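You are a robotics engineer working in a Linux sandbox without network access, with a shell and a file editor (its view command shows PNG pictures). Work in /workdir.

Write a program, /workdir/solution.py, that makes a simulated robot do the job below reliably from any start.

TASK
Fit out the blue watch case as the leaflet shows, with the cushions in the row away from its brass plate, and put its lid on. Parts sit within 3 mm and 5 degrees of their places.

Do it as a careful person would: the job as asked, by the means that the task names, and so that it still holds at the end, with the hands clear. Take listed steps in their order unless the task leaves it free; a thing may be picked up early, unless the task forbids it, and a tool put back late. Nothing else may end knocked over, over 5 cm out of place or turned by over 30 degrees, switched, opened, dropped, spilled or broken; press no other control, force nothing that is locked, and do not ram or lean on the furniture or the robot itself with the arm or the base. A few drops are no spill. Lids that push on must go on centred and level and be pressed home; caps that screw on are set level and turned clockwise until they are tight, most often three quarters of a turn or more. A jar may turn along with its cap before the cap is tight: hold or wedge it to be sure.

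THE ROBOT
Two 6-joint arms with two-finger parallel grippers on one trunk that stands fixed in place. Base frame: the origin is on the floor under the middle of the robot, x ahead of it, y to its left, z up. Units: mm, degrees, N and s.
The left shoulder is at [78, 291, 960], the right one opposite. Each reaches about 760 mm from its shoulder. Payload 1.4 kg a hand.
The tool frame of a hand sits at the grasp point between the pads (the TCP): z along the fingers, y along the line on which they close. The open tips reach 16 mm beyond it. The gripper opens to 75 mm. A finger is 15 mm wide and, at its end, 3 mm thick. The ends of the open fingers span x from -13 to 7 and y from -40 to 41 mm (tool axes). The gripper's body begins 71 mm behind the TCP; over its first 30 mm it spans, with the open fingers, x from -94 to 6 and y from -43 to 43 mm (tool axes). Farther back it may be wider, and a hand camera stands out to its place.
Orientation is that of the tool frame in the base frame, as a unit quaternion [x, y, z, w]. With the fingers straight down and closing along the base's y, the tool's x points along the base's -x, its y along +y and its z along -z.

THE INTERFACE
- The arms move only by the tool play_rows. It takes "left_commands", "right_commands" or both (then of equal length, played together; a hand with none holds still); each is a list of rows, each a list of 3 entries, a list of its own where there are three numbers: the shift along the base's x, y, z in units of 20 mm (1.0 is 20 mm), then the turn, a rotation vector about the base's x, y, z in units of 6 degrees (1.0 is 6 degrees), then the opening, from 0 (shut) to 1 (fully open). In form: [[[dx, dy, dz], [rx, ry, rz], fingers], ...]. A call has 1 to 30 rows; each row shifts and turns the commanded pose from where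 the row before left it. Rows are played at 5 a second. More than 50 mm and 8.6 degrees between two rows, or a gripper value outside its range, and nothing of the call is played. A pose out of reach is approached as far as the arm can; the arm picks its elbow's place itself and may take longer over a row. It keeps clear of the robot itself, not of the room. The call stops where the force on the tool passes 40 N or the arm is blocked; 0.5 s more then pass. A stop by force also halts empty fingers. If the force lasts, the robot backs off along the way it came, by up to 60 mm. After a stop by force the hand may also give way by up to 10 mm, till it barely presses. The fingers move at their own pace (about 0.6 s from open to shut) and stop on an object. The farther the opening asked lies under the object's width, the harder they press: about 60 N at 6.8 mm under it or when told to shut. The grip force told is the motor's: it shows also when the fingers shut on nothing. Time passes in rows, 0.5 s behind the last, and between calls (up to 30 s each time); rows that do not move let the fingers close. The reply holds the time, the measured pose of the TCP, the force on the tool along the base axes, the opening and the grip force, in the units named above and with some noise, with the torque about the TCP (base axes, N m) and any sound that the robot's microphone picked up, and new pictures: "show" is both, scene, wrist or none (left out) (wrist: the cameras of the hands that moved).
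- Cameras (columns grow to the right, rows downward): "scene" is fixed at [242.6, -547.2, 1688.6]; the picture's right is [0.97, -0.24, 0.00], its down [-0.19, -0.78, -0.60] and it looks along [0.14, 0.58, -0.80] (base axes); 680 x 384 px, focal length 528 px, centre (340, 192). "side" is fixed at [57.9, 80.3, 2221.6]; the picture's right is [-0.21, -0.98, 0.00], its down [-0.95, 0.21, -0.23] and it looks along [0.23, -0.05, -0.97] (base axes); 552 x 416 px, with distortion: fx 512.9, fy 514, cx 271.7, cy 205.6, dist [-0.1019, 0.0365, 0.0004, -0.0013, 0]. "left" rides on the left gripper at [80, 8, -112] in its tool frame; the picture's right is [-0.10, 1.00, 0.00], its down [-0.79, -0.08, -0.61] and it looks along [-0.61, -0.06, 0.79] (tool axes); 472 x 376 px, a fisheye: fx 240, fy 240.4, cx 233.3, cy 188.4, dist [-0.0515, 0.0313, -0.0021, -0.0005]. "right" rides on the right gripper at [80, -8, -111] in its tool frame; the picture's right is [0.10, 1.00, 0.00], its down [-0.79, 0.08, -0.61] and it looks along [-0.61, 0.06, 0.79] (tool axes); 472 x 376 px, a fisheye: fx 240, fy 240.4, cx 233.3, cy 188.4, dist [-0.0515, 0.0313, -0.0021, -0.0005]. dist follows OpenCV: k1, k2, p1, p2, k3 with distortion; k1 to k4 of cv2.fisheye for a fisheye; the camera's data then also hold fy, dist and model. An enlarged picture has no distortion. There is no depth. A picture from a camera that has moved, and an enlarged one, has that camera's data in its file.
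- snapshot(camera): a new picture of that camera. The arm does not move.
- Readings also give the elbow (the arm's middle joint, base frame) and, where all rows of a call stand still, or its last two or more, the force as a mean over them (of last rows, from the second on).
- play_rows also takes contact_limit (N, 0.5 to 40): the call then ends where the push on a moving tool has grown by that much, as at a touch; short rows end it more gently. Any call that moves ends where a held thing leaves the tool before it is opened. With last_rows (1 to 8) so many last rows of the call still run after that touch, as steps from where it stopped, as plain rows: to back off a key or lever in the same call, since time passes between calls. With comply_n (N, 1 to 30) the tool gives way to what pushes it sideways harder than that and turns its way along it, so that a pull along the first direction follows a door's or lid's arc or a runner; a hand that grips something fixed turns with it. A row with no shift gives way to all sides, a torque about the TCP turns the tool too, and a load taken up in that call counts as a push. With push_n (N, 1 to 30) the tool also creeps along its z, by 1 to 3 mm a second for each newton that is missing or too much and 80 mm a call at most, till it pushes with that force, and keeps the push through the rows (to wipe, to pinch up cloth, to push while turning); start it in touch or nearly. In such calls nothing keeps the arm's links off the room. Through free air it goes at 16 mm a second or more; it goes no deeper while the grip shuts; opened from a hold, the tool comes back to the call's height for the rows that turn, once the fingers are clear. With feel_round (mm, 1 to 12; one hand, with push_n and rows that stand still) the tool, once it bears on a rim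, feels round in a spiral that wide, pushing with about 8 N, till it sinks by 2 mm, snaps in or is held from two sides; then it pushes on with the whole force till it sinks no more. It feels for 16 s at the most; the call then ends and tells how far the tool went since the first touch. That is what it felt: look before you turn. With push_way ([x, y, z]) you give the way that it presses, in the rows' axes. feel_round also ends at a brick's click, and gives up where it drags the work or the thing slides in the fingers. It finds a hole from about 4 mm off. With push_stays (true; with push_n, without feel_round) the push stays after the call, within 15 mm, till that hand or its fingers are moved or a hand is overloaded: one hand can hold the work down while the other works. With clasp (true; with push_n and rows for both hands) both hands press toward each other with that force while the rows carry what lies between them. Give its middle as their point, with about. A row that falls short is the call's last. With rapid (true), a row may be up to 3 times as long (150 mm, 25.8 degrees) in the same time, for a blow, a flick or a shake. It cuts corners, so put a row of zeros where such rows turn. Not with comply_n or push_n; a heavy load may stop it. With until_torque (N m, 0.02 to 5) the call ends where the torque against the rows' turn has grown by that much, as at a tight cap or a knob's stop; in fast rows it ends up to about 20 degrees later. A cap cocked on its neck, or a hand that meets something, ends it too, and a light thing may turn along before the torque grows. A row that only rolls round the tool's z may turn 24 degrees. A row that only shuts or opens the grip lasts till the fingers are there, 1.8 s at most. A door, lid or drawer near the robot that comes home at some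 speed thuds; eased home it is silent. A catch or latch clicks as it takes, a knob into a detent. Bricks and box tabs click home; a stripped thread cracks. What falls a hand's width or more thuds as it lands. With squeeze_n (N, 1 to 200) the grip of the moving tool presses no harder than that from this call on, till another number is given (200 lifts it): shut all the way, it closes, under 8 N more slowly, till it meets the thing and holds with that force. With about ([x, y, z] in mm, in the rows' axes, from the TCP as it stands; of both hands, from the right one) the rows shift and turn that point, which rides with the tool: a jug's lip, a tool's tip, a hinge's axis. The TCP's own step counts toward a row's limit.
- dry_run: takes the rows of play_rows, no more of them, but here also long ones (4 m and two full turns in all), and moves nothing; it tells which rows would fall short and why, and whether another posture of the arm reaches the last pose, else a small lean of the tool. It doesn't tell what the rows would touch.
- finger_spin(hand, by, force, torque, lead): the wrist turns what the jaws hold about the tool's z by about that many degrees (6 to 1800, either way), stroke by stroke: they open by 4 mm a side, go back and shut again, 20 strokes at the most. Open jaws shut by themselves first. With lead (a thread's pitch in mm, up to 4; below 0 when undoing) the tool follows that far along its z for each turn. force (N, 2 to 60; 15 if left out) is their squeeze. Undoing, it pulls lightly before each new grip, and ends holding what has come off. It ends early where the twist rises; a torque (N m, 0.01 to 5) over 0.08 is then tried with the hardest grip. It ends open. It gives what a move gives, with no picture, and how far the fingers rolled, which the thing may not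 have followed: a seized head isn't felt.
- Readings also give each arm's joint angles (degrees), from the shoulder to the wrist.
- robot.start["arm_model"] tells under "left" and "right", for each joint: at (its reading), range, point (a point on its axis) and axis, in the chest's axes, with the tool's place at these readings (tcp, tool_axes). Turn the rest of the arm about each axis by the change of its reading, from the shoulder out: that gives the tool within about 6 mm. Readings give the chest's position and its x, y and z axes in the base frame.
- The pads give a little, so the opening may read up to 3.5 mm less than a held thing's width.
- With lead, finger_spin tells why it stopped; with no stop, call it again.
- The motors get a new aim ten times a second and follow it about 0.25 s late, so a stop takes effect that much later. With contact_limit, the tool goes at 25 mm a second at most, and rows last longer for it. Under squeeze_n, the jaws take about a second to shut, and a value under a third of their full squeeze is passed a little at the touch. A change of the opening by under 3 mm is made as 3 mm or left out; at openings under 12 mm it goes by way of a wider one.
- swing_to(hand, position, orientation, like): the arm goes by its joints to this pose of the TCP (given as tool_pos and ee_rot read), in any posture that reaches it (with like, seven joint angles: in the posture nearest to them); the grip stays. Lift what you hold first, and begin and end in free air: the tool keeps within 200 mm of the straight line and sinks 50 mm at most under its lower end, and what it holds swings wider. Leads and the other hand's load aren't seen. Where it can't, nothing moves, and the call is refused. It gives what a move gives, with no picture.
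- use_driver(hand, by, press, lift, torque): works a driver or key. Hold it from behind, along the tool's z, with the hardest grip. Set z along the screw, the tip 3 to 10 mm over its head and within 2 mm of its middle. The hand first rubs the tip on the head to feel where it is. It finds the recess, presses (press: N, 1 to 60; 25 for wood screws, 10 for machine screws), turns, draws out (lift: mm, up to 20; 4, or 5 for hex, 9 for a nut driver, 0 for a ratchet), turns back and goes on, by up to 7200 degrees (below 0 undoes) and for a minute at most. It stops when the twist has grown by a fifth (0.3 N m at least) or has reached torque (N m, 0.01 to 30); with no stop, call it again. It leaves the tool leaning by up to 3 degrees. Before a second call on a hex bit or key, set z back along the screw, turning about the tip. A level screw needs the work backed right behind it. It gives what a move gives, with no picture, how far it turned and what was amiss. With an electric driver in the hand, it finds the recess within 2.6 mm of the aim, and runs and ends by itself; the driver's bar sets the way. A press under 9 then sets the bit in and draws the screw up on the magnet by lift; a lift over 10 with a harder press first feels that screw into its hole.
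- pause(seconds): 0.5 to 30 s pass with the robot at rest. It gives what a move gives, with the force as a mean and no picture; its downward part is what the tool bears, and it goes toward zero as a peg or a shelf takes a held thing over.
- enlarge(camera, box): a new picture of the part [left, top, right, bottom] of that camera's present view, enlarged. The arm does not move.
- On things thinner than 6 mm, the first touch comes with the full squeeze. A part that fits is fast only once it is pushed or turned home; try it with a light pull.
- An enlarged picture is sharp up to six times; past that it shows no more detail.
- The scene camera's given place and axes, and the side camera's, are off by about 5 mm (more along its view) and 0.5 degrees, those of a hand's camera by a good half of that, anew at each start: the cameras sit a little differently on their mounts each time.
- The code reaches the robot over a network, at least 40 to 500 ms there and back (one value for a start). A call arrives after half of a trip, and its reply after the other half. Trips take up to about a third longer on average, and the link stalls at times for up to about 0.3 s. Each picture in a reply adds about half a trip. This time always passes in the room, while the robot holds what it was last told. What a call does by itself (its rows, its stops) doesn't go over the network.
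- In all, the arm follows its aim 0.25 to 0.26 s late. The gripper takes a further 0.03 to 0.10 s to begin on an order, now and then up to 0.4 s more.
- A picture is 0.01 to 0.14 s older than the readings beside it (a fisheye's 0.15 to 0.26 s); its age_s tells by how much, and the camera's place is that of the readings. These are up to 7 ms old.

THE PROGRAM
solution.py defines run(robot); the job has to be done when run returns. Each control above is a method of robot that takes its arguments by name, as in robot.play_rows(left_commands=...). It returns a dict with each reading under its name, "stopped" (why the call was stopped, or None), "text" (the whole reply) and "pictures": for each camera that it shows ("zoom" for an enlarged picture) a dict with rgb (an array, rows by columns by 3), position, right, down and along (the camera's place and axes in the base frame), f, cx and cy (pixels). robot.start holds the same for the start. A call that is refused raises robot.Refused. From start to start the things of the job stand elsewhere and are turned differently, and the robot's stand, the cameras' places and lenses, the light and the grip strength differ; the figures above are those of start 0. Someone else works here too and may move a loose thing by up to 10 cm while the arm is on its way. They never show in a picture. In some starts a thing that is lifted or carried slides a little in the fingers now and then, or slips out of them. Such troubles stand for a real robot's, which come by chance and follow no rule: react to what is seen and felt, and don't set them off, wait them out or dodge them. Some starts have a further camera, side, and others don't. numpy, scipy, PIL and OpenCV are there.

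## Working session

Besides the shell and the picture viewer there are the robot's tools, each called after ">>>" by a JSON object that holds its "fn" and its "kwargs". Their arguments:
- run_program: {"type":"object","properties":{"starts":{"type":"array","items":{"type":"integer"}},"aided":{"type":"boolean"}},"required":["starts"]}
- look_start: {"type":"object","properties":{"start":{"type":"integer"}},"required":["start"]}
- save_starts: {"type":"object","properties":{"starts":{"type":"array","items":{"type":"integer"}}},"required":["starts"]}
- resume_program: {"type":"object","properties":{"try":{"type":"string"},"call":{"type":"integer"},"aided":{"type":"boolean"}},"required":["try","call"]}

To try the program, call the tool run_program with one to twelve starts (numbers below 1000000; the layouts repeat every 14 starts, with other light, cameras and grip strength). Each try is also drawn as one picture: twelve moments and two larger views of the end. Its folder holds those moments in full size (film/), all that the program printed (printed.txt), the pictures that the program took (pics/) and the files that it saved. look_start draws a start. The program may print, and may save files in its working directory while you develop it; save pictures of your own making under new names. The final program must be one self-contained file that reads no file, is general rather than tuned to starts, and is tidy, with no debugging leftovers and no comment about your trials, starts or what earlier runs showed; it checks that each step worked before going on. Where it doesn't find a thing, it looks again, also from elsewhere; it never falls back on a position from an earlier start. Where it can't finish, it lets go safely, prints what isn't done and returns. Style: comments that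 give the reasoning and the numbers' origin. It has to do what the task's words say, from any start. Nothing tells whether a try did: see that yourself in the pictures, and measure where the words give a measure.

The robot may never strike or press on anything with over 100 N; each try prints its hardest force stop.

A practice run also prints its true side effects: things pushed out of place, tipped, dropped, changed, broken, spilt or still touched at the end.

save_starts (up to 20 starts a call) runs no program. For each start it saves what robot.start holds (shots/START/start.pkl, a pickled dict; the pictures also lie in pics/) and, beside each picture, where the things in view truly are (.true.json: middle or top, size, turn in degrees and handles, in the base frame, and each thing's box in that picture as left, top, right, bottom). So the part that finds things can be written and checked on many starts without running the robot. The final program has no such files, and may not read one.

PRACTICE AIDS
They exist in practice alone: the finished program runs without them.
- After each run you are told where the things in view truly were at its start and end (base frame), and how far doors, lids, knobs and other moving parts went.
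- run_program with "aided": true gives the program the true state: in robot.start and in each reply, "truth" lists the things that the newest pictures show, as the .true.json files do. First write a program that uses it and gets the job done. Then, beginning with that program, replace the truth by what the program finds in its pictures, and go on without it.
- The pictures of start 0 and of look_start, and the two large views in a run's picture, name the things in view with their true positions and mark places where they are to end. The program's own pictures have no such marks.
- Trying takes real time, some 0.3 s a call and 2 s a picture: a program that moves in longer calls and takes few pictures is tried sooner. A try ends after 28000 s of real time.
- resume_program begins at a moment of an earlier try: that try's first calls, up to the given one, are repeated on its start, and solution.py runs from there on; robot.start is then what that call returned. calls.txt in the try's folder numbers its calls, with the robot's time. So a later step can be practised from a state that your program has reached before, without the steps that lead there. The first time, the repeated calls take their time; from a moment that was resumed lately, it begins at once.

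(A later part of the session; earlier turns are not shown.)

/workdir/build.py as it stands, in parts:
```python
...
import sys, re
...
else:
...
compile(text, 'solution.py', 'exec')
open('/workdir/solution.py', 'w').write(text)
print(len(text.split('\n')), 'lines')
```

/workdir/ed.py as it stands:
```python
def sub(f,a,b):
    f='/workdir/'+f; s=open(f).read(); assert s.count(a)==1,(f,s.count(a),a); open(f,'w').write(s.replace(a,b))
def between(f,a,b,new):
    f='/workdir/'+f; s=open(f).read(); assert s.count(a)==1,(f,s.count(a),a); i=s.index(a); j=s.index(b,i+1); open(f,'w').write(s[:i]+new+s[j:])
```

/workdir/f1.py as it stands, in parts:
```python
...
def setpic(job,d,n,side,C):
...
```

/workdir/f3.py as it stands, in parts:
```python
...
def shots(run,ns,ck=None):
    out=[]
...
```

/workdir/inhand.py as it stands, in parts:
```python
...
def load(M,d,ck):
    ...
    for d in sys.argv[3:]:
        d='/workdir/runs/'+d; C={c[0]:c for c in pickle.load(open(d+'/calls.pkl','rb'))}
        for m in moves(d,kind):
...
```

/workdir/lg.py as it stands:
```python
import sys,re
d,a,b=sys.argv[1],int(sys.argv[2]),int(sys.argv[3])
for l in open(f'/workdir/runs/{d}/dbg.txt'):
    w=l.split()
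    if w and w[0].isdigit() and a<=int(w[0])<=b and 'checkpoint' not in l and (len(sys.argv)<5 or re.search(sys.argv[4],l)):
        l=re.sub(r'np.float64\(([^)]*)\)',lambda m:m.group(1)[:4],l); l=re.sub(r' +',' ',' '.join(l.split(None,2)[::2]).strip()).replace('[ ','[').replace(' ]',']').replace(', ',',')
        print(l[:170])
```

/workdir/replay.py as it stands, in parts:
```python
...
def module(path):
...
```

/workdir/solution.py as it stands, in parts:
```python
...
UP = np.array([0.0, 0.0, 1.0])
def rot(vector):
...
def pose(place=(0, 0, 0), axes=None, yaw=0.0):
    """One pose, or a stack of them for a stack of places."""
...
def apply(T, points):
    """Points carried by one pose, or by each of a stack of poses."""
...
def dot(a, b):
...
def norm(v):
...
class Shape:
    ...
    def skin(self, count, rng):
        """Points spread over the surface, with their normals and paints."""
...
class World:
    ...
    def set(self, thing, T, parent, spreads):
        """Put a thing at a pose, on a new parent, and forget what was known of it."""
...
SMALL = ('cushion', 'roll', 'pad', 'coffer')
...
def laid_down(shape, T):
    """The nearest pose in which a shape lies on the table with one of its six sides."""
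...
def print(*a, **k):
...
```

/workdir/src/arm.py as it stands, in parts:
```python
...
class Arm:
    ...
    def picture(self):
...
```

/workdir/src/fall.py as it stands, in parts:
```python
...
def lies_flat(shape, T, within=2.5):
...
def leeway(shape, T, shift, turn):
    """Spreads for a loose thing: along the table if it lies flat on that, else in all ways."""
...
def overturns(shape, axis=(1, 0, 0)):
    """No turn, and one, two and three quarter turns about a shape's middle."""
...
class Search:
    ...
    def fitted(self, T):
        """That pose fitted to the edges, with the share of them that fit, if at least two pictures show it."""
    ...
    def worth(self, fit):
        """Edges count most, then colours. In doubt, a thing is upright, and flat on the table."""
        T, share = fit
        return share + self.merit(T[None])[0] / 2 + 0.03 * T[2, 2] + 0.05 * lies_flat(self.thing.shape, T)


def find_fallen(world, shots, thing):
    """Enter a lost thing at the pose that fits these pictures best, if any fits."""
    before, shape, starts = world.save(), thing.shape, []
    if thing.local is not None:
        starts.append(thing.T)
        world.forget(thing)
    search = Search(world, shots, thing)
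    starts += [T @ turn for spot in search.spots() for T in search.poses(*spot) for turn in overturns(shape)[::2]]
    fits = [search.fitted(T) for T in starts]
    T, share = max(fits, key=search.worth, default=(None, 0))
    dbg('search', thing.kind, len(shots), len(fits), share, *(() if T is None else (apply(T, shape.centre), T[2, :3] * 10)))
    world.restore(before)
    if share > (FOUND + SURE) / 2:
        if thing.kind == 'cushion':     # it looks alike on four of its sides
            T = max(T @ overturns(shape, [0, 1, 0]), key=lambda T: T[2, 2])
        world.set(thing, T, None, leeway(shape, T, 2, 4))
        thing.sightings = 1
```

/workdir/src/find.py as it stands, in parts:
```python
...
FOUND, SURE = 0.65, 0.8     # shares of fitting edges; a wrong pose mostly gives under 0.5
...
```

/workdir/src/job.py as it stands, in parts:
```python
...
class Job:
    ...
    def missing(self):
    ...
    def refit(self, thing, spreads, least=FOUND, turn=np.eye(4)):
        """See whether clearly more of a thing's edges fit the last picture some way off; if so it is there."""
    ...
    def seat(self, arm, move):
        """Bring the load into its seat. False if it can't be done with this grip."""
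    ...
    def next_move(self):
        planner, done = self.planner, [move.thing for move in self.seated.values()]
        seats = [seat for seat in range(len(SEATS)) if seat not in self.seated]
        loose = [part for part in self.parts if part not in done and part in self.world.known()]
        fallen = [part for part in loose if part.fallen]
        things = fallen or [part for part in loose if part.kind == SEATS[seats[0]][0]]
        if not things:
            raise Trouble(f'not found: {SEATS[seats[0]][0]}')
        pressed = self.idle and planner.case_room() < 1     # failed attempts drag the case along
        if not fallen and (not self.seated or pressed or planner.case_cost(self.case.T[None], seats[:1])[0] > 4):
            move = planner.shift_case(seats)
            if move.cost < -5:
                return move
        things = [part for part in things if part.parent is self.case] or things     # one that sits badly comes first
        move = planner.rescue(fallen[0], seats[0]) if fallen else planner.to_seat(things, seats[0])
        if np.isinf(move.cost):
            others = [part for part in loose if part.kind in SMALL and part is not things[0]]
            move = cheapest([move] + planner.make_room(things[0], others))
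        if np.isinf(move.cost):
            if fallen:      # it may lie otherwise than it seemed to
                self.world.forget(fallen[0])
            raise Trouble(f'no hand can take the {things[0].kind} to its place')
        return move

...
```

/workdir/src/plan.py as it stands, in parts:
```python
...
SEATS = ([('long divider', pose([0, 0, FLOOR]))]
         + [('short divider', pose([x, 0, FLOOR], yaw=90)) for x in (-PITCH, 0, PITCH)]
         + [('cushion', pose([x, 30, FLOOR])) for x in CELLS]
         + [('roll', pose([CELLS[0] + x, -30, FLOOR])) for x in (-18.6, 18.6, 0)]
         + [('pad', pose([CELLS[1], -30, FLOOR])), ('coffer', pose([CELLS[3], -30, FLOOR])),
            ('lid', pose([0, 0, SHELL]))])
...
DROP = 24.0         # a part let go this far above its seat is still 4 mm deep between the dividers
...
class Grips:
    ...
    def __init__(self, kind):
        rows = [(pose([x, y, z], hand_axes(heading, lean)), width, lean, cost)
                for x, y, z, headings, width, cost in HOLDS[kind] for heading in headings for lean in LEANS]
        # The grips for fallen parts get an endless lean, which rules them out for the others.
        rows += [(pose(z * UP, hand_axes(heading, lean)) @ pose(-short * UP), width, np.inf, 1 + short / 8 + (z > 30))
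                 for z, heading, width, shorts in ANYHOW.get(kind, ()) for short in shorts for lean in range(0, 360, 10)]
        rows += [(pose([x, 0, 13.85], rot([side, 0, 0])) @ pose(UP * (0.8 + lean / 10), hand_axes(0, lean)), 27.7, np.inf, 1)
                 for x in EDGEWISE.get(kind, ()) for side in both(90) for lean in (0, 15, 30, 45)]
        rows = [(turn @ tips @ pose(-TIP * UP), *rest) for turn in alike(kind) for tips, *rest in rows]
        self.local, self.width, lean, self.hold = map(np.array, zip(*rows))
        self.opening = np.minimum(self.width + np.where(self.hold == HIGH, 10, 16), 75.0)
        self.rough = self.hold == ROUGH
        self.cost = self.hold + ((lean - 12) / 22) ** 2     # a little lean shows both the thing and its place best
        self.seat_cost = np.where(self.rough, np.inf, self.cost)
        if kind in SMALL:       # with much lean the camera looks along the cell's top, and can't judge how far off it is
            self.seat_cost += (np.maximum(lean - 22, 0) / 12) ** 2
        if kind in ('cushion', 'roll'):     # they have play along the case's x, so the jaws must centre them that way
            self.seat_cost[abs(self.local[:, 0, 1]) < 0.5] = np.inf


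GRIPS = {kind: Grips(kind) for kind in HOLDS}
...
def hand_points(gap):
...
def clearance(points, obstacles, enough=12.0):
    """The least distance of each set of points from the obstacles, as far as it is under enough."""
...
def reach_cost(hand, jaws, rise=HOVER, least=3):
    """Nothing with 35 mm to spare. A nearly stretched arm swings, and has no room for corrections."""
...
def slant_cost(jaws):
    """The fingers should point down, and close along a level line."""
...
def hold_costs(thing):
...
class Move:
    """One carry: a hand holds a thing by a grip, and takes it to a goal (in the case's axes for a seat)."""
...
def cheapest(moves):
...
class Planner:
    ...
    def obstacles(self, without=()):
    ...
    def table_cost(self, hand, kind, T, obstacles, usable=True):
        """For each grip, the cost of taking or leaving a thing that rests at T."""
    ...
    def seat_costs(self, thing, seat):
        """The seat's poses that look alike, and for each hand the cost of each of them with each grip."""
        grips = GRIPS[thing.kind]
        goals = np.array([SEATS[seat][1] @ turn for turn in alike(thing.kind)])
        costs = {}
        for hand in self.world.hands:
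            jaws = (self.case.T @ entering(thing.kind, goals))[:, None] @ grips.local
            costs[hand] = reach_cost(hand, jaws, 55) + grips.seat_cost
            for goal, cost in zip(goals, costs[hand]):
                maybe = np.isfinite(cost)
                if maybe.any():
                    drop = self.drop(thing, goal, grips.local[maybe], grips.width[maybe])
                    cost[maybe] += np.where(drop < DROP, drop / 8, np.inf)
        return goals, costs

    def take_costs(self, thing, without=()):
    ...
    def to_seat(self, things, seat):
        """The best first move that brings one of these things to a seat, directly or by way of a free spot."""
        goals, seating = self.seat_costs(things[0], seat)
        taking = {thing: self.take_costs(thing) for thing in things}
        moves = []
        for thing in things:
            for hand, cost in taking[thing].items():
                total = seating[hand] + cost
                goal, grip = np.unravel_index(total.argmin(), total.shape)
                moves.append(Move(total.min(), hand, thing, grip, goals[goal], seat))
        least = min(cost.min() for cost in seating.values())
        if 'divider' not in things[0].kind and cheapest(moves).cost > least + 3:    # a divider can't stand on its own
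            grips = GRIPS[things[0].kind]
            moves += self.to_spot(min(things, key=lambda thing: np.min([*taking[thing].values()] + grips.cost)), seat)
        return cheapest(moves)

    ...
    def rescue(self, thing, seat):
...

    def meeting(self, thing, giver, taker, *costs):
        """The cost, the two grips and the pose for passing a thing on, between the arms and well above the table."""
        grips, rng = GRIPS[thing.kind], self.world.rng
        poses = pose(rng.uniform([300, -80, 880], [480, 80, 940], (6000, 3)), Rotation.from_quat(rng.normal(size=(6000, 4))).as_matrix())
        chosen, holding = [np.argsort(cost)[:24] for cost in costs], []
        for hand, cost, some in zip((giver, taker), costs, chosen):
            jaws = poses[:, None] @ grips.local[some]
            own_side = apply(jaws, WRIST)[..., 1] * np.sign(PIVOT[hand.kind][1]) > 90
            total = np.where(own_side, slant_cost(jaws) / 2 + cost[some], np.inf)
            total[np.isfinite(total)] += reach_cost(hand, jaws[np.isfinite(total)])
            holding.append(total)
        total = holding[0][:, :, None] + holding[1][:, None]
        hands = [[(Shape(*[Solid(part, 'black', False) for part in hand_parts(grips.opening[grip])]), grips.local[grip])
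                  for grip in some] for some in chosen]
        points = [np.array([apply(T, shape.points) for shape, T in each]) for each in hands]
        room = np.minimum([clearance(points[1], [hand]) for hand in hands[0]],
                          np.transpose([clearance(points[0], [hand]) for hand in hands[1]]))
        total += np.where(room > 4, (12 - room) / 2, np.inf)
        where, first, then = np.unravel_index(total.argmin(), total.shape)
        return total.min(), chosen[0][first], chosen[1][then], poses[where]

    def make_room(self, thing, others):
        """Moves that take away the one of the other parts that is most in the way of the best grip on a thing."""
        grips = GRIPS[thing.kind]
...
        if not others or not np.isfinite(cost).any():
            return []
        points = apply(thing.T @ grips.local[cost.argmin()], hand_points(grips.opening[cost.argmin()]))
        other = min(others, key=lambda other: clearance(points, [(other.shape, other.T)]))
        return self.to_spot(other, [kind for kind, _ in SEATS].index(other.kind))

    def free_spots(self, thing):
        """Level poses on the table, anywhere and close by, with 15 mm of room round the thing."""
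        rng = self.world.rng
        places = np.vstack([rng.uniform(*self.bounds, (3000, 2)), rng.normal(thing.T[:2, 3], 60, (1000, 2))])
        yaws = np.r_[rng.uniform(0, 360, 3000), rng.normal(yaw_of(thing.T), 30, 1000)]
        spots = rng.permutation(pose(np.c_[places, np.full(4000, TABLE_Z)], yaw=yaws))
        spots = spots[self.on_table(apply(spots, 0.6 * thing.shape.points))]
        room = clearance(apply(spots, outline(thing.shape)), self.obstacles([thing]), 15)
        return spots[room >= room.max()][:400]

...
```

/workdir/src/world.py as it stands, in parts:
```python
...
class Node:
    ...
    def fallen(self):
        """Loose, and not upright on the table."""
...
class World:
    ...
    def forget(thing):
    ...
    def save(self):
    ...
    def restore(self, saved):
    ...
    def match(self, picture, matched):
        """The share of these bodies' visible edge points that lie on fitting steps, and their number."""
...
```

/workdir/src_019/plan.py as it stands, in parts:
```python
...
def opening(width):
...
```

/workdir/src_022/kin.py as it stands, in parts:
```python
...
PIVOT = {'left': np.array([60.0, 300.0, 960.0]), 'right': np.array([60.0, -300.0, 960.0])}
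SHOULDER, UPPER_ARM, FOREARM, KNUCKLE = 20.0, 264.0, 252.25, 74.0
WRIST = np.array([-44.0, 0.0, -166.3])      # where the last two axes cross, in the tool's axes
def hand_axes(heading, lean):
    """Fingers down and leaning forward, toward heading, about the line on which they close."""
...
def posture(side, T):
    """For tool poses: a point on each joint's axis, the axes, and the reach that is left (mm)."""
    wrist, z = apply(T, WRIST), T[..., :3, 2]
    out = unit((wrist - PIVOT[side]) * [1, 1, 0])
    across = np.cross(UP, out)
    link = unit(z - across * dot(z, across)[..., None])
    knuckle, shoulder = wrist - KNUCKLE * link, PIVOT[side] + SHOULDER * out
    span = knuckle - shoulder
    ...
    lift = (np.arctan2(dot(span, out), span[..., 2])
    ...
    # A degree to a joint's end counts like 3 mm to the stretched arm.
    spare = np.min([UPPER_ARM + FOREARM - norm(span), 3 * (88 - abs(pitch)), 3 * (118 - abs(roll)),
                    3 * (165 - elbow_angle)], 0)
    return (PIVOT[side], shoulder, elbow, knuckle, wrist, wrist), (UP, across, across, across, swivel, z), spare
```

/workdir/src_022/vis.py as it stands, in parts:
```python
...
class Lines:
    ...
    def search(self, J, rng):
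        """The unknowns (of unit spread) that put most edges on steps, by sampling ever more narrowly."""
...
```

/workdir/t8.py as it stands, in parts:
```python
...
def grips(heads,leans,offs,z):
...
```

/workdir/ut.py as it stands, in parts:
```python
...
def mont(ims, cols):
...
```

View /workdir/v/m1.png

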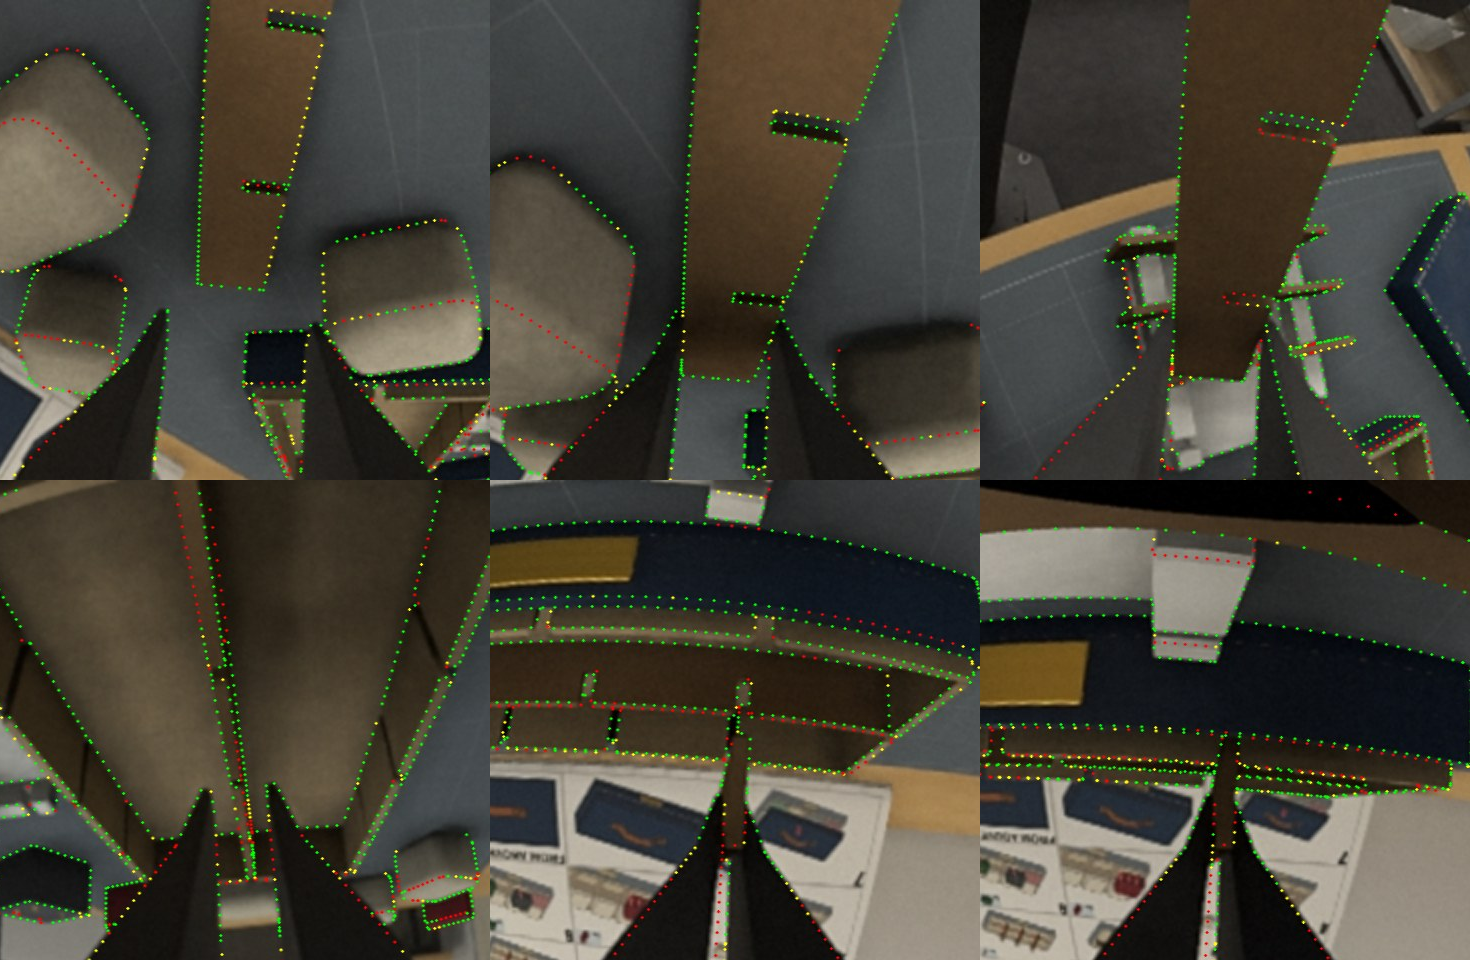

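```bash
cd /workdir && python3 lg.py 023_start9 249 285 | cut -c1-150; cd runs/023_start9 && python3 - <<'EOF'
import cv2,sys
sys.path.insert(0,'/workdir')
from ut import mont
ims=[cv2.imread(f'o{n:04d}.jpg')[0:480,230:720] for n in (221,227,231)]+[cv2.imread(f'o{n:04d}.jpg')[100:580,230:720] for n in (235,240,249)]
cv2.imwrite('/workdir/v/m1.png',mont(ims,3))
EOF
```

```text
249 held [-0.2 0.2 0.3 -0.1 0. -0.3] (0.79,19.68) gap 3.1
250 step (45.0,1.35,1.0) h 45.7 64.5 R 0.3 [-0.06,-0.01,-0.04] low [0.4 0.7] high [0. 0.5]
251 step (42.0,1.35,1.0) h 45.3 63.8 R 0.3 [-0.01,0.04,0.01] low [-0. 0.4] high [-0.3 0.3]
252 step (39.0,1.35,1.0) h 45.6 64.1 R 0.2 [-0.03,-0.03,0.0] low [-1.5 0.9] high [-1.6 0.8]
253 step (36.0,1.35,1.0) h 40.7 59.4 R 0.2 [0.12,0.01,0.0] low [-1.4 0.8] high [-1.5 0.7]
254 step (33.0,1.35,1.0) h 34.2 52.2 R -0.2 [-0.18,0.0,0.0] low [-0.4 -0.2] high [0.5 -0.2]
255 step (30.5,1.02,1.0) h 32.6 50.5 R 0.0 [-0.23,-0.03,-0.01] low [-0.7 -0.3] high [0.2 -0.3]
256 step (28.0,0.68,1.0) h 28.8 47.1 R 1.8 [1.2,-0.04,0.06] low [-0.6 0.] high [0. -0.]
257 step (25.5,0.34,1.0) h 28.6 46.9 R 1.6 [1.38,-0.01,0.03] low [-0. 0.9] high [-0. 0.9]
258 step (23.0,0.0,1.0) h 28.4 46.8 R 2.2 [1.99,-0.03,-0.01] low [-0.3 0.5] high [-0.3 0.4]
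258 dip True 28.39 [0. 0.] 1.35
259 step (23.0,2.5,1.0) h 27.7 46.7 R 8.0 [3.73,0.0,0.53] low [-1.6 2.] high [-1.7 1.9]
261 held [-0. 0.1 0.1 0. -0. -0.2] (0.83,14.17) gap 3.1
263 step (22.0,2.5,0.89) h 27.6 45.7 R 9.0 [4.53,0.05,0.56] low [-0.5 2.8] high [-0.2 2.5]
264 sway (22.0,2.5,0.89) h 25.6 42.4 R 10.1 [4.18,0.02,0.74] low [-10.5 1.6] high [-8.2 1.5]
264 level False 42.43 [-0.9 0.] 2.5
268 held [-0.1 0. 0.1 0.1 -0. -0.1] (0.93,18.75) gap 3.1
269 step (45.0,1.34,1.0) h 47.9 65.8 R 0.4 [0.31,-0.01,-0.01] low [3.5 0.7] high [3.7 0.7]
270 step (42.0,1.34,1.0) h 47.5 65.3 R 0.5 [0.36,-0.02,-0.01] low [2.9 -0.2] high [2.8 -0.1]
271 step (39.0,1.34,1.0) h 43.2 61.6 R 1.0 [0.51,-0.04,-0.05] low [-0.4 0.7] high [0. 0.7]
272 step (36.0,1.34,1.0) h 38.1 56.6 R 0.3 [0.07,-0.02,-0.02] low [-1.3 0.7] high [-1.6 0.6]
273 step (33.0,1.34,1.0) h 35.4 54.1 R 1.0 [0.62,-0.03,-0.03] low [-0.7 -0.2] high [-1. -0.3]
274 step (30.5,1.0,1.0) h 33.1 51.6 R 0.5 [0.24,-0.03,0.02] low [-1.2 -0.2] high [-1.1 -0.3]
275 step (28.0,0.67,1.0) h 28.2 46.1 R 0.8 [0.3,0.0,-0.06] low [-1.1 -0.4] high [-0.7 -0.4]
276 step (25.5,0.33,1.0) h 27.3 45.3 R 2.9 [1.76,0.0,0.14] low [-1.2 0.2] high [-0.8 0.2]
277 sway (25.5,0.33,1.0) h 27.0 44.4 R 5.4 [2.43,0.02,0.37] low [-2.3 0.5] high [-2.3 0.5]
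278 step (23.0,-3.0,1.0) h 26.6 43.8 R 7.6 [3.53,0.06,0.51] low [-1.5 -1.7] high [-2.2 -1.7]
278 dip False 26.58 [0. 0.] 1.34
279 step (23.0,2.5,1.0) h 27.1 44.9 R 9.8 [4.52,0.02,0.66] low [-2.9 1.9] high [-3.6 1.8]
281 held [-0.1 0. 0.2 0.1 -0.1 -0.1] (0.7,12.51) gap 3.1
281 refit no cushion 30 (0.58,19.3) (0.67,19.19) [-0.6 2.4 -0.1 -4.2 -3.2 4.5]
281 refit no cushion 25 (0.54,15.32) (0.53,15.6) [-0. 0.7 -0. -0.1 0. 0.3]
283 step (22.0,2.5,0.89) h 26.6 44.6 R 8.6 [4.37,0.07,0.53] low [-1.7 2.8] high [-0.6 2.5]
284 sway (22.0,2.5,0.89) h 26.0 44.2 R 9.1 [3.94,0.05,0.64] low [-6.1 2.4] high [-3.6 2.2]
284 level False 44.22 [-0.9 0.] 2.5
```

View /workdir/v/m1.png

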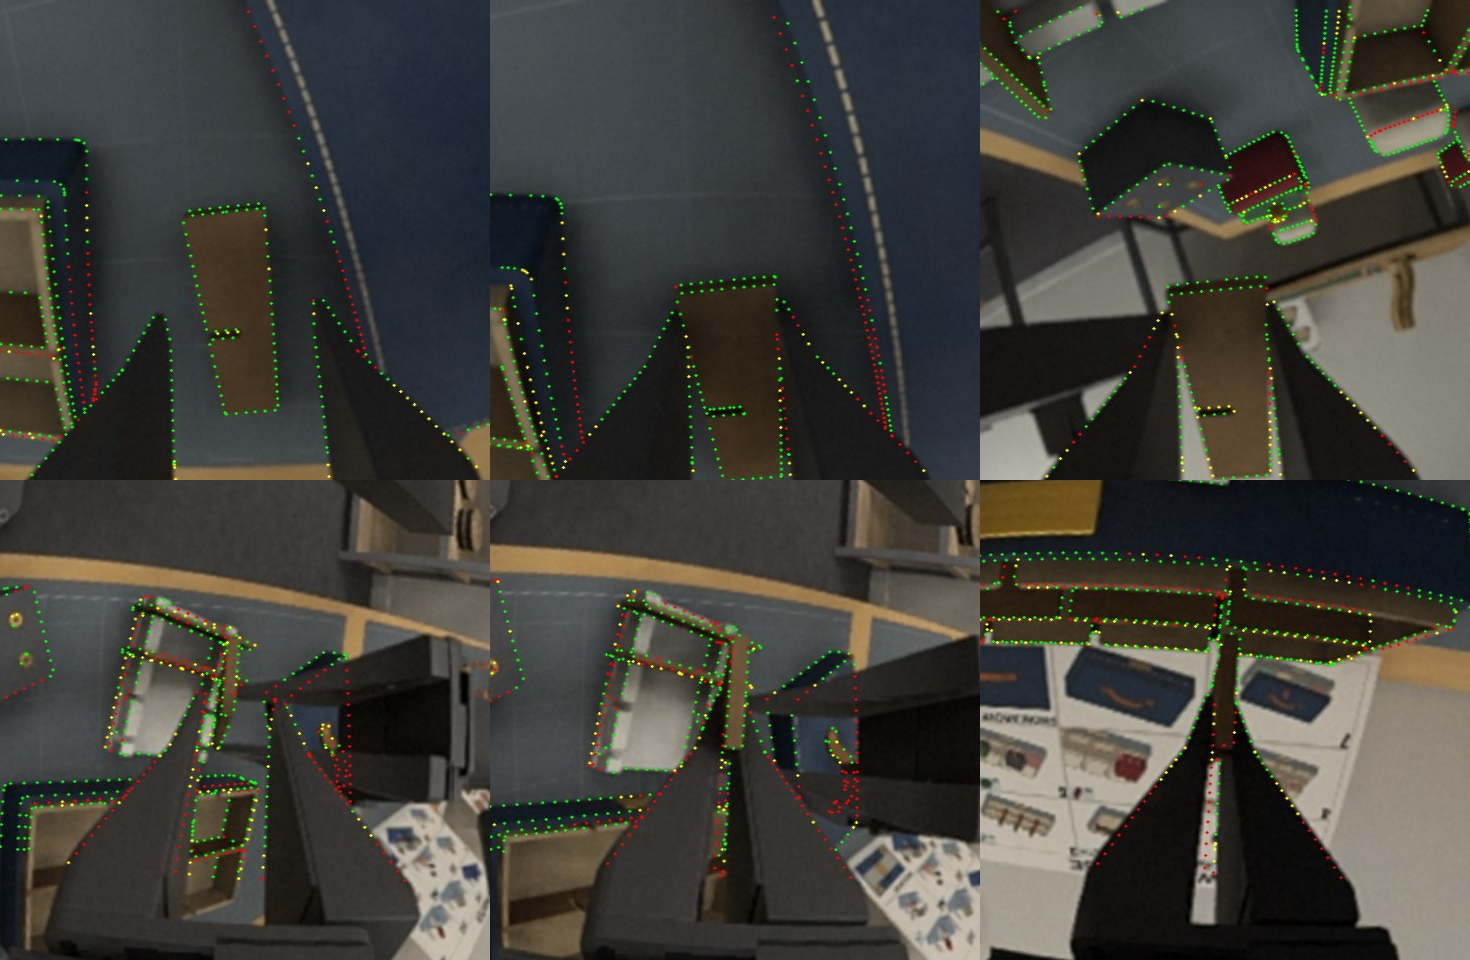

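```bash
cd /workdir && grep -hE "MOVE|  sink" runs/02[01]_*/dbg.txt | awk '/MOVE/{k=$5} /sink/{if(k=="long"||k=="short"||k=="lid") print k,$4}' | sort | uniq -c
cat > /tmp/e5.py <<'EOF'
from ed import *
P='src/plan.py'
sub('src/kin.py', '''    spare = np.min([UPPER_ARM + FOREARM - norm(span), 3 * (88 - abs(pitch)), 3 * (118 - abs(roll)),
                    3 * (165 - elbow_angle)], 0)''', '''    spare = np.min([UPPER_ARM + FOREARM - norm(span), 3 * (88 - abs(pitch)), 3 * (118 - abs(roll)),
                    3 * (165 - elbow_angle), 3 * (80 - np.degrees(np.arcsin(0.9999 * abs(dot(z, across)))))], 0)''')
sub(P, "cost[maybe] += np.where(drop < DROP, drop / 8, np.inf)", "cost[maybe] += np.where(drop < (DROP if thing.kind in SMALL else 4), drop / 8, np.inf)")
sub(P, "for lean in (0, 15, 30, 45)]", "for lean in range(-15, 61, 15)]")
sub(P, "pose(UP * (0.8 + lean / 10), hand_axes(0, lean))", "pose(UP * (0.8 + abs(lean) / 10), hand_axes(0, lean))")
between(P, '''        poses = pose(rng.uniform([300, -80, 880]''', '''        total = holding[0]''', '''        axes = rot(rng.normal(0, 35, (4000, 3)) * [1, 1, 0]) @ rot(np.outer(rng.uniform(0, 360, 4000), UP))
        poses = pose(rng.uniform([300, -80, 890], [480, 80, 950], (4000, 3)), axes)
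        chosen, holding = [np.argsort(cost)[:24] for cost in costs], []
        for hand, cost, some in zip((giver, taker), costs, chosen):
            jaws = poses[:, None] @ grips.local[some]
            own_side = apply(jaws, WRIST)[..., 1] * np.sign(PIVOT[hand.kind][1]) > 90
            total = np.where(own_side & (jaws[..., 2, 2] < 0.1), cost[some] + 3 * (1 + jaws[..., 2, 2]) ** 2, np.inf)
            total[np.isfinite(total)] += reach_cost(hand, jaws[np.isfinite(total)])
            holding.append(total)
''')
EOF
PYTHONPATH=/workdir python3 /tmp/e5.py; python3 build.py dev
cat > cov.py <<'EOF'
"""Offline: how many fallen poses get a plan. cov.py RUN CK kind turn N"""
import sys,time,numpy as np
from replay import module
from inhand import load
M=module('/workdir/solution.py'); np.set_printoptions(precision=0,suppress=True,linewidth=200)
run,ck,kind,turn,N=sys.argv[1],int(sys.argv[2]),sys.argv[3].replace('_',' '),[float(x) for x in sys.argv[4].split(',')],int(sys.argv[5])
job=load(M,'/workdir/runs/'+run,ck); W=job.world; job.planner=M.Planner(W,job.case); P=job.planner; rng=np.random.default_rng(1)
th=[t for t in job.parts if t.kind==kind][0]; seat=[k for k,_ in M.SEATS].index(kind); out=[]
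for i in range(N):
    while True:
        T=M.laid_down(th.shape,M.pose([rng.uniform(290,float(sys.argv[6]) if len(sys.argv)>6 else 540),rng.uniform(-250,400),740],M.rot(M.UP*rng.uniform(0,360))@M.rot(turn)))
        if M.clearance(M.apply(T,th.shape.skin(200,rng)[0])+3*M.UP,P.obstacles([th]),20)>12: break
    W.set(th,T,None,[.1]*6); t0=time.time(); m=P.rescue(th,seat)
    tilt=lambda T:round(float(np.degrees(np.arccos(-T[2,2]))))
    s=f'{m.cost:5.1f} {T[:2,3]} {m.hand.kind[0]}'
    if np.isfinite(m.cost): s+=f' pick {tilt(T@m.local)} leave {tilt(m.goal@m.local)}'+(f' taker {tilt(m.goal@m.then.local)} lean {tilt(m.then.local)}' if m.then else '')
    else: s+=f' take {min((c+M.hold_costs(th)).min() for c in P.take_costs(th).values()):.1f}'
    print(s,f'{time.time()-t0:.1f}s')
EOF
ls runs/023_start4/ck*; python3 cov.py 023_start4 108 short_divider 90,0,0 24
```

```text
      7 lid 0.0
      8 long 0.0
     24 short 0.0
2157 lines
runs/023_start4/ck0000.pkl
runs/023_start4/ck0030.pkl
runs/023_start4/ck0039.pkl
runs/023_start4/ck0108.pkl
runs/023_start4/ck0123.pkl
runs/023_start4/ck0152.pkl
runs/023_start4/ck0160.pkl
runs/023_start4/ck0190.pkl
runs/023_start4/ck0209.pkl
runs/023_start4/ck0228.pkl
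runs/023_start4/ck0248.pkl
runs/023_start4/ck0269.pkl
runs/023_start4/ck0289.pkl
runs/023_start4/ck0308.pkl
runs/023_start4/ck0327.pkl
  5.0 [ 371. -183.] r pick 0 leave 54 taker 36 lean 20 1.5s
  inf [315. 367.] l take 4.2 1.8s
  5.7 [ 502. -246.] r pick 0 leave 46 taker 49 lean 20 1.6s
  4.9 [ 315. -136.] r pick 0 leave 44 taker 47 lean 20 1.7s
  5.0 [ 306. -145.] r pick 0 leave 54 taker 41 lean 20 1.6s
  inf [325. 321.] l take 4.2 1.6s
  4.9 [ 302. -243.] r pick 0 leave 47 taker 44 lean 20 1.5s
  inf [420. 364.] l take 4.2 1.6s
  4.8 [ 321. -143.] r pick 15 leave 38 taker 47 lean 20 1.4s
  inf [349. 339.] l take 4.2 1.5s
  4.7 [ 414. -247.] r pick 15 leave 46 taker 39 lean 20 1.5s
  4.8 [ 330. -222.] r pick 15 leave 49 taker 36 lean 20 1.7s
  inf [370. 360.] l take 4.2 1.8s
  4.9 [ 336. -147.] r pick 0 leave 44 taker 47 lean 20 1.7s
  4.8 [ 350. -193.] r pick 15 leave 50 taker 38 lean 20 1.6s
  5.5 [ 474. -241.] r pick 15 leave 53 taker 45 lean 20 1.5s
  4.8 [ 307. -242.] r pick 15 leave 48 taker 38 lean 20 1.6s
  5.1 [ 365. -182.] r pick 0 leave 55 taker 41 lean 20 1.7s
  inf [359. 322.] l take 4.2 1.6s
  4.9 [ 307. -166.] r pick 15 leave 49 taker 41 lean 20 1.6s
  4.9 [ 365. -245.] r pick 0 leave 50 taker 40 lean 20 1.5s
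  4.9 [ 376. -203.] r pick 0 leave 48 taker 44 lean 20 1.8s
  4.9 [ 314. -196.] r pick 0 leave 38 taker 52 lean 20 1.6s
  4.9 [ 315. -228.] r pick 0 leave 47 taker 44 lean 20 1.4s
```

```bash
cd /workdir && cat > /tmp/e6.py <<'EOF'
from ed import *
P='src/plan.py'
between(P, '''        if 'divider' not in things[0].kind and cheapest(moves).cost > least + 3:''', '''    def meeting(''', '''        if cheapest(moves).cost > least + (30 if 'divider' in things[0].kind else 3):      # a divider topples easily
            grips = GRIPS[things[0].kind]
            moves += self.to_spot(min(things, key=lambda thing: np.min([*taking[thing].values()] + grips.cost)), seat)
        return cheapest(moves)

    def stops(self, thing, seat):
        """Free spots for a thing on its way to a seat, and what it costs to go by each."""
        seating = {hand: cost.min(0) for hand, cost in self.seat_costs(thing, seat)[1].items()}
        least = np.min([*seating.values()])
        spots, obstacles = self.free_spots(thing), self.obstacles([thing])
        onward = np.min([self.table_cost(hand, thing.kind, spots, obstacles, cost < least + 3) + cost
                         for hand, cost in seating.items()], (0, 2))
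        # Where no spot will do at once, one that is nearer to the robot is a step forward.
        return spots, np.minimum(onward, 15 + spots[:, 0, 3] / 20) + norm(spots[:, :3, 3] - thing.T[:3, 3]) / 400 + 2

    def to_spot(self, thing, seat):
        """For each hand, the best move of a thing to a free spot from which it is easy to seat."""
        (spots, onward), obstacles, moves = self.stops(thing, seat), self.obstacles([thing]), []
        for hand, first in self.take_costs(thing).items():
            first = first + GRIPS[thing.kind].cost
            total = (self.table_cost(hand, thing.kind, spots, obstacles, first < first.min() + 4) + first) / 2 + onward[:, None]
            spot, grip = np.unravel_index(total.argmin(), total.shape)
            moves.append(Move(total.min(), hand, thing, grip, spots[spot]))
        return moves

    def rescue(self, thing, seat):
        """The best move that stands a fallen thing on a free spot, or takes a divider straight to its seat."""
        grips, hands, obstacles = GRIPS[thing.kind], self.world.hands, self.obstacles([thing])
        spots, onward = self.stops(thing, seat)
        spots, onward, slant = spots[:150], onward[:150, None], slant_cost(grips.local)
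        taking = {hand: cost + hold_costs(thing) for hand, cost in self.take_costs(thing).items()}
        leaving = {hand: self.table_cost(hand, thing.kind, spots, obstacles, np.isfinite(slant)) + slant + grips.hold + onward
                   for hand in hands}
        goals, seating = self.seat_costs(thing, seat)
        seating = {hand: cost + (-4 if 'divider' in thing.kind else np.inf) for hand, cost in seating.items()}
        ending = {hand: np.minimum(seating[hand].min(0), leaving[hand].min(0)) for hand in hands}

        def last_move(cost, hand, grip):
            at_seat, at_spot = seating[hand][:, grip], leaving[hand][:, grip]
            spot = spots[at_spot.argmin()]
            move = Move(cost, hand, thing, grip, *((goals[at_seat.argmin()], seat) if at_seat.min() < at_spot.min() else [spot]))
            move.origin = None, spot
            return move

        totals = {hand: taking[hand] + ending[hand] for hand in hands}
        moves = [last_move(total.min(), hand, total.argmin()) for hand, total in totals.items()]
        # What one hand can't turn far enough, it holds out to the other.
        for giver, taker in itertools.permutations(hands) if cheapest(moves).cost > 25 else ():
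            cost, first, then, meeting = self.meeting(thing, giver, taker, taking[giver], ending[taker])
            moves.append(Move(cost + 10, giver, thing, first, meeting))
            moves[-1].then = last_move(cost, taker, then)
        return cheapest(moves)

''')
between(P, '    def make_room(self, thing, others):', '    def free_spots(', '''    def make_room(self, thing, others):
        """Moves that take away the one of the other parts that is most in the way of the best grip on a thing."""
        grips = GRIPS[thing.kind]
        cost = np.min([*self.take_costs(thing, others).values()], 0) + hold_costs(thing)
        points = apply(thing.T @ grips.local[cost.argmin()], hand_points(grips.opening[cost.argmin()]))
        rooms = [clearance(points, [(other.shape, other.T)]) for other in others]
        if np.isinf(cost.min()) or min(rooms, default=np.inf) > 6:
            return []
        other = others[np.argmin(rooms)]
        return self.to_spot(other, [kind for kind, _ in SEATS].index(other.kind))

''')
sub('src/job.py', "        move = planner.rescue(fallen[0], seats[0]) if fallen else planner.to_seat(things, seats[0])\n",
"""        seat = next(seat for seat in seats if SEATS[seat][0] == things[0].kind)
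        move = planner.rescue(things[0], seat) if fallen else planner.to_seat(things, seat)
""")
sub('cov.py', "if m.then else '')", "+f' seat {m.then.seat}' if m.then else '')")
EOF
PYTHONPATH=/workdir python3 /tmp/e6.py; python3 build.py dev
(python3 cov.py 023_start4 108 short_divider 90,0,0 12 > /tmp/c1; python3 cov.py 023_start4 108 pad 180,0,0 8 > /tmp/c3 ) & python3 cov.py 023_start4 108 roll 0,90,0 20 680 > /tmp/c2; wait; cat /tmp/c1; echo; cat /tmp/c2; echo; cat /tmp/c3
```

```text
2166 lines
 11.0 [ 371. -183.] r pick 0 leave 54 taker 36 lean 20 seat 1 21.2s
 17.6 [315. 367.] l pick 0 leave 44 taker 46 lean 0 seat None 11.7s
 11.7 [ 502. -246.] r pick 0 leave 46 taker 49 lean 20 seat 1 6.4s
 10.9 [ 315. -136.] r pick 0 leave 44 taker 47 lean 20 seat 1 6.6s
 11.0 [ 306. -145.] r pick 0 leave 54 taker 41 lean 20 seat 1 19.4s
 17.9 [325. 321.] l pick 0 leave 46 taker 44 lean 20 seat None 8.1s
 10.9 [ 302. -243.] r pick 0 leave 47 taker 44 lean 20 seat 1 18.2s
 17.7 [420. 364.] l pick 0 leave 48 taker 42 lean 10 seat None 7.8s
 10.8 [ 321. -143.] r pick 15 leave 38 taker 47 lean 20 seat 1 6.4s
 17.8 [349. 339.] l pick 15 leave 45 taker 46 lean 20 seat None 24.0s
 10.7 [ 414. -247.] r pick 15 leave 46 taker 39 lean 20 seat 1 6.0s
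 10.8 [ 330. -222.] r pick 15 leave 49 taker 36 lean 20 seat 1 21.1s

 13.1 [535. -49.] l pick 36 leave 54 23.2s
 17.2 [589. 348.] l pick 30 leave 61 taker 59 lean 0 seat None 7.5s
  8.0 [ 503. -233.] r pick 36 leave 54 8.3s
 10.7 [371. -88.] r pick 36 leave 54 6.7s
 14.5 [386.  65.] r pick 10 leave 47 taker 33 lean 0 seat None 22.7s
 15.1 [329. 367.] l pick 10 leave 39 taker 41 lean 0 seat None 9.1s
 17.2 [ 620. -246.] r pick 30 leave 60 taker 60 lean 0 seat None 17.8s
 11.1 [ 329. -136.] r pick 50 leave 40 7.3s
 14.5 [362. 110.] l pick 10 leave 46 taker 34 lean 0 seat None 22.7s
 12.7 [447. 386.] l pick 50 leave 40 9.2s
 15.0 [ 314. -145.] l pick 10 leave 51 taker 49 lean 0 seat None 22.9s
  7.9 [345. 321.] l pick 36 leave 54 19.9s
  7.8 [ 308. -243.] r pick 36 leave 54 13.8s
  7.6 [345. 117.] l pick 36 leave 54 18.7s
 20.2 [ 639. -196.] r pick 40 leave 63 taker 67 lean 0 seat None 6.7s
 15.1 [ 339. -143.] r pick 10 leave 49 taker 51 lean 10 seat None 19.7s
 15.1 [381. 339.] l pick 10 leave 37 taker 43 lean 0 seat None 16.1s
 14.5 [366.  96.] r pick 10 leave 40 taker 42 lean 0 seat None 13.9s
 15.7 [ 484. -247.] r pick 10 leave 50 taker 50 lean 10 seat None 9.1s
  8.0 [ 353. -222.] r pick 36 leave 54 7.0s

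 17.8 [418. 368.] l pick 10 leave 78 taker 66 lean 35 seat None 31.0s
 17.7 [421. 306.] l pick 10 leave 78 taker 66 lean 35 seat None 21.5s
 17.5 [507. -36.] l pick 40 leave 60 taker 79 lean 10 seat None 22.7s
 17.6 [ 371. -183.] r pick 30 leave 72 taker 73 lean 20 seat None 19.5s
 17.4 [ 364. -126.] r pick 40 leave 68 taker 71 lean 10 seat None 17.5s
 17.7 [ 427. -233.] r pick 40 leave 73 taker 66 lean 10 seat None 10.3s
 17.8 [315. 367.] l pick 10 leave 77 taker 66 lean 35 seat None 5.4s
 17.8 [ 502. -246.] r pick 40 leave 64 taker 75 lean 10 seat None 3.5s
```

```bash
cd /workdir && cat > /tmp/e7.py <<'EOF'
from ed import *
F='src/fall.py'
sub(F, '''    T, share = max(fits''', '''    fits += [search.fitted(laid_down(shape, T)) for T, share in fits if share > FOUND and not lies_flat(shape, T)]
    T, share = max(fits''')
sub(F, "0.05 * lies_flat", "0.08 * lies_flat")
EOF
PYTHONPATH=/workdir python3 /tmp/e7.py; python3 build.py dev
cat > f4.py <<'EOF'
"""Offline: search on survey pictures, then the flip test on the hover picture. f4.py RUN CK kind shots.. hover"""
from f1 import *
import copy,os
def test(run,ck,kind,ns,hover):
    d='/workdir/runs/'+run; C={c[0]:c for c in pickle.load(open(d+'/calls.pkl','rb'))}; job=load(M,d,ck); W=job.world; sh=[]
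    for t in W.things:
        if isinstance(t.parent,M.Hand): W.forget(t)
    th=[t for t in job.missing() if t.kind==kind][0]
    for n in ns:
        setpic(job,d,n,C[n][2]['camera'],C); job.picture.hand=copy.deepcopy(job.picture.hand); sh.append(job.colours)
    t0=time.time(); M.find_fallen(W,sh,th); print(run,kind,'found',th.local is not None and (M.apply(th.T,th.shape.centre),th.T[2,:3]),round(time.time()-t0,1))
    if th.local is None: return
    for n in hover:
      for flip in (0,2):
        sv=W.save(); th.local=th.local@M.overturns(th.shape)[flip]; setpic(job,d,n,C[n][2]['camera'],C); a=W.match(job.picture,[th])
        if flip==2: M.dbg_refit=lambda t,*a:print('     refit',np.round(a[:5],2).tolist()); job.refit(th,M.leeway(th.shape,th.T,1,2),turn=M.overturns(th.shape)[2])
        print('   ',n,'flip',flip,np.round(a,2).tolist()); W.restore(sv)
if __name__=='__main__':
    test('023_start9',94,'long divider',(101,104),(107,112))
    test('023_start9',208,'short divider',(215,218),(221,227))
    test('023_start4',30,'long divider',(36,39),(51,57))
    test('023_start5',63,'long divider',(70,73),(77,82))
EOF
ls runs/023_start4/o00[3-6]* runs/023_start5/o00[6-8]* | sed 's/.*\///' | tr '\n' ' '; python3 f4.py
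```

```text
2167 lines
o0036.jpg o0039.jpg o0044.jpg o0047.jpg o0051.jpg o0057.jpg o0061.jpg o0064.jpg o0069.jpg o0070.jpg o0073.jpg o0077.jpg o0082.jpg o0086.jpg o0089.jpg 023_start9 long divider found (array([ 496.5, -272.1,  742. ]), array([ 0.,  1., -0.])) 6.3
    107 flip 0 [0.97, 99.94]
     refit [1.0, 0.76, 99.94, 0.98, 100.94]
    107 flip 2 [0.76, 99.94]
    112 flip 0 [0.98, 122.49]
     refit [1.0, 0.7, 132.65, 0.98, 128.67]
    112 flip 2 [0.7, 132.65]
023_start9 short divider found (array([566.6, 209. , 742. ]), array([-0., -1., -0.])) 4.9
    221 flip 0 [1.0, 67.58]
     refit [0.0, 0.91, 68.17, 1.0, 66.86]
    221 flip 2 [0.91, 68.17]
    227 flip 0 [1.0, 67.56]
     refit [1.0, 0.82, 67.07, 1.0, 69.34]
    227 flip 2 [0.82, 67.07]
023_start4 long divider found (array([435.3, 249.3, 742. ]), array([ 0.,  1., -0.])) 6.6
    51 flip 0 [0.97, 61.41]
     refit [0.0, 0.94, 64.0, 0.97, 61.0]
    51 flip 2 [0.94, 64.0]
    57 flip 0 [0.97, 47.63]
     refit [0.0, 0.97, 46.95, 0.97, 49.17]
    57 flip 2 [0.97, 46.95]
023_start5 long divider found (array([452.9, 264.6, 742. ]), array([-0., -1., -0.])) 6.6
    77 flip 0 [1.0, 70.18]
     refit [0.0, 0.9, 73.36, 1.0, 69.36]
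    77 flip 2 [0.9, 73.36]
    82 flip 0 [0.99, 47.75]
     refit [0.0, 0.95, 46.55, 0.99, 47.98]
    82 flip 2 [0.95, 46.55]
```

```bash
cd /workdir; ls; wc -l src/*; ls runs | tail -20
```

```text
ba.py
ba4.pkl
ba4b.pkl
base0.py
build.py
col.pkl
cov.py
devwrap.py
dv.py
ed.py
exp1.py
exp2.py
exp3.py
exp4.py
exp5.py
exp5a.py
f0.py
f1.py
f2.py
f3.py
f4.py
fake.py
held.py
inhand.py
jq.py
kin_old.py
lg.py
pics
rep.py
rep2.py
replay.py
runs
shapes_param.py
shots
solution.py
src
src_012
src_015
src_018
src_019
src_020
src_022
start0
t0.py
t1.py
t10.py
t11.py
t12.py
t13.py
t14.py
t15.py
t16.py
t17.py
t18.py
t19.py
t2.py
t20.py
t21.py
t22.py
t23.py
t24.py
t3.py
t4.py
t5.py
t6.py
t7.py
t8.py
t9.py
ut.py
v
views4.pkl
vis_old.py
   147 src/arm.py
   148 src/fall.py
   153 src/find.py
   124 src/fit.py
    77 src/geo.py
   429 src/job.py
    35 src/kin.py
   374 src/plan.py
   158 src/shapes.py
   190 src/vis.py
   223 src/world.py
  2058 total
019_start1
019_start11
019_start3
019_start6
020_start0
020_start11
020_start2
020_start7
021_start15
021_start17
021_start20
021_start22
022_start10
022_start13
022_start4
022_start5
023_start12
023_start4
023_start5
023_start9
```

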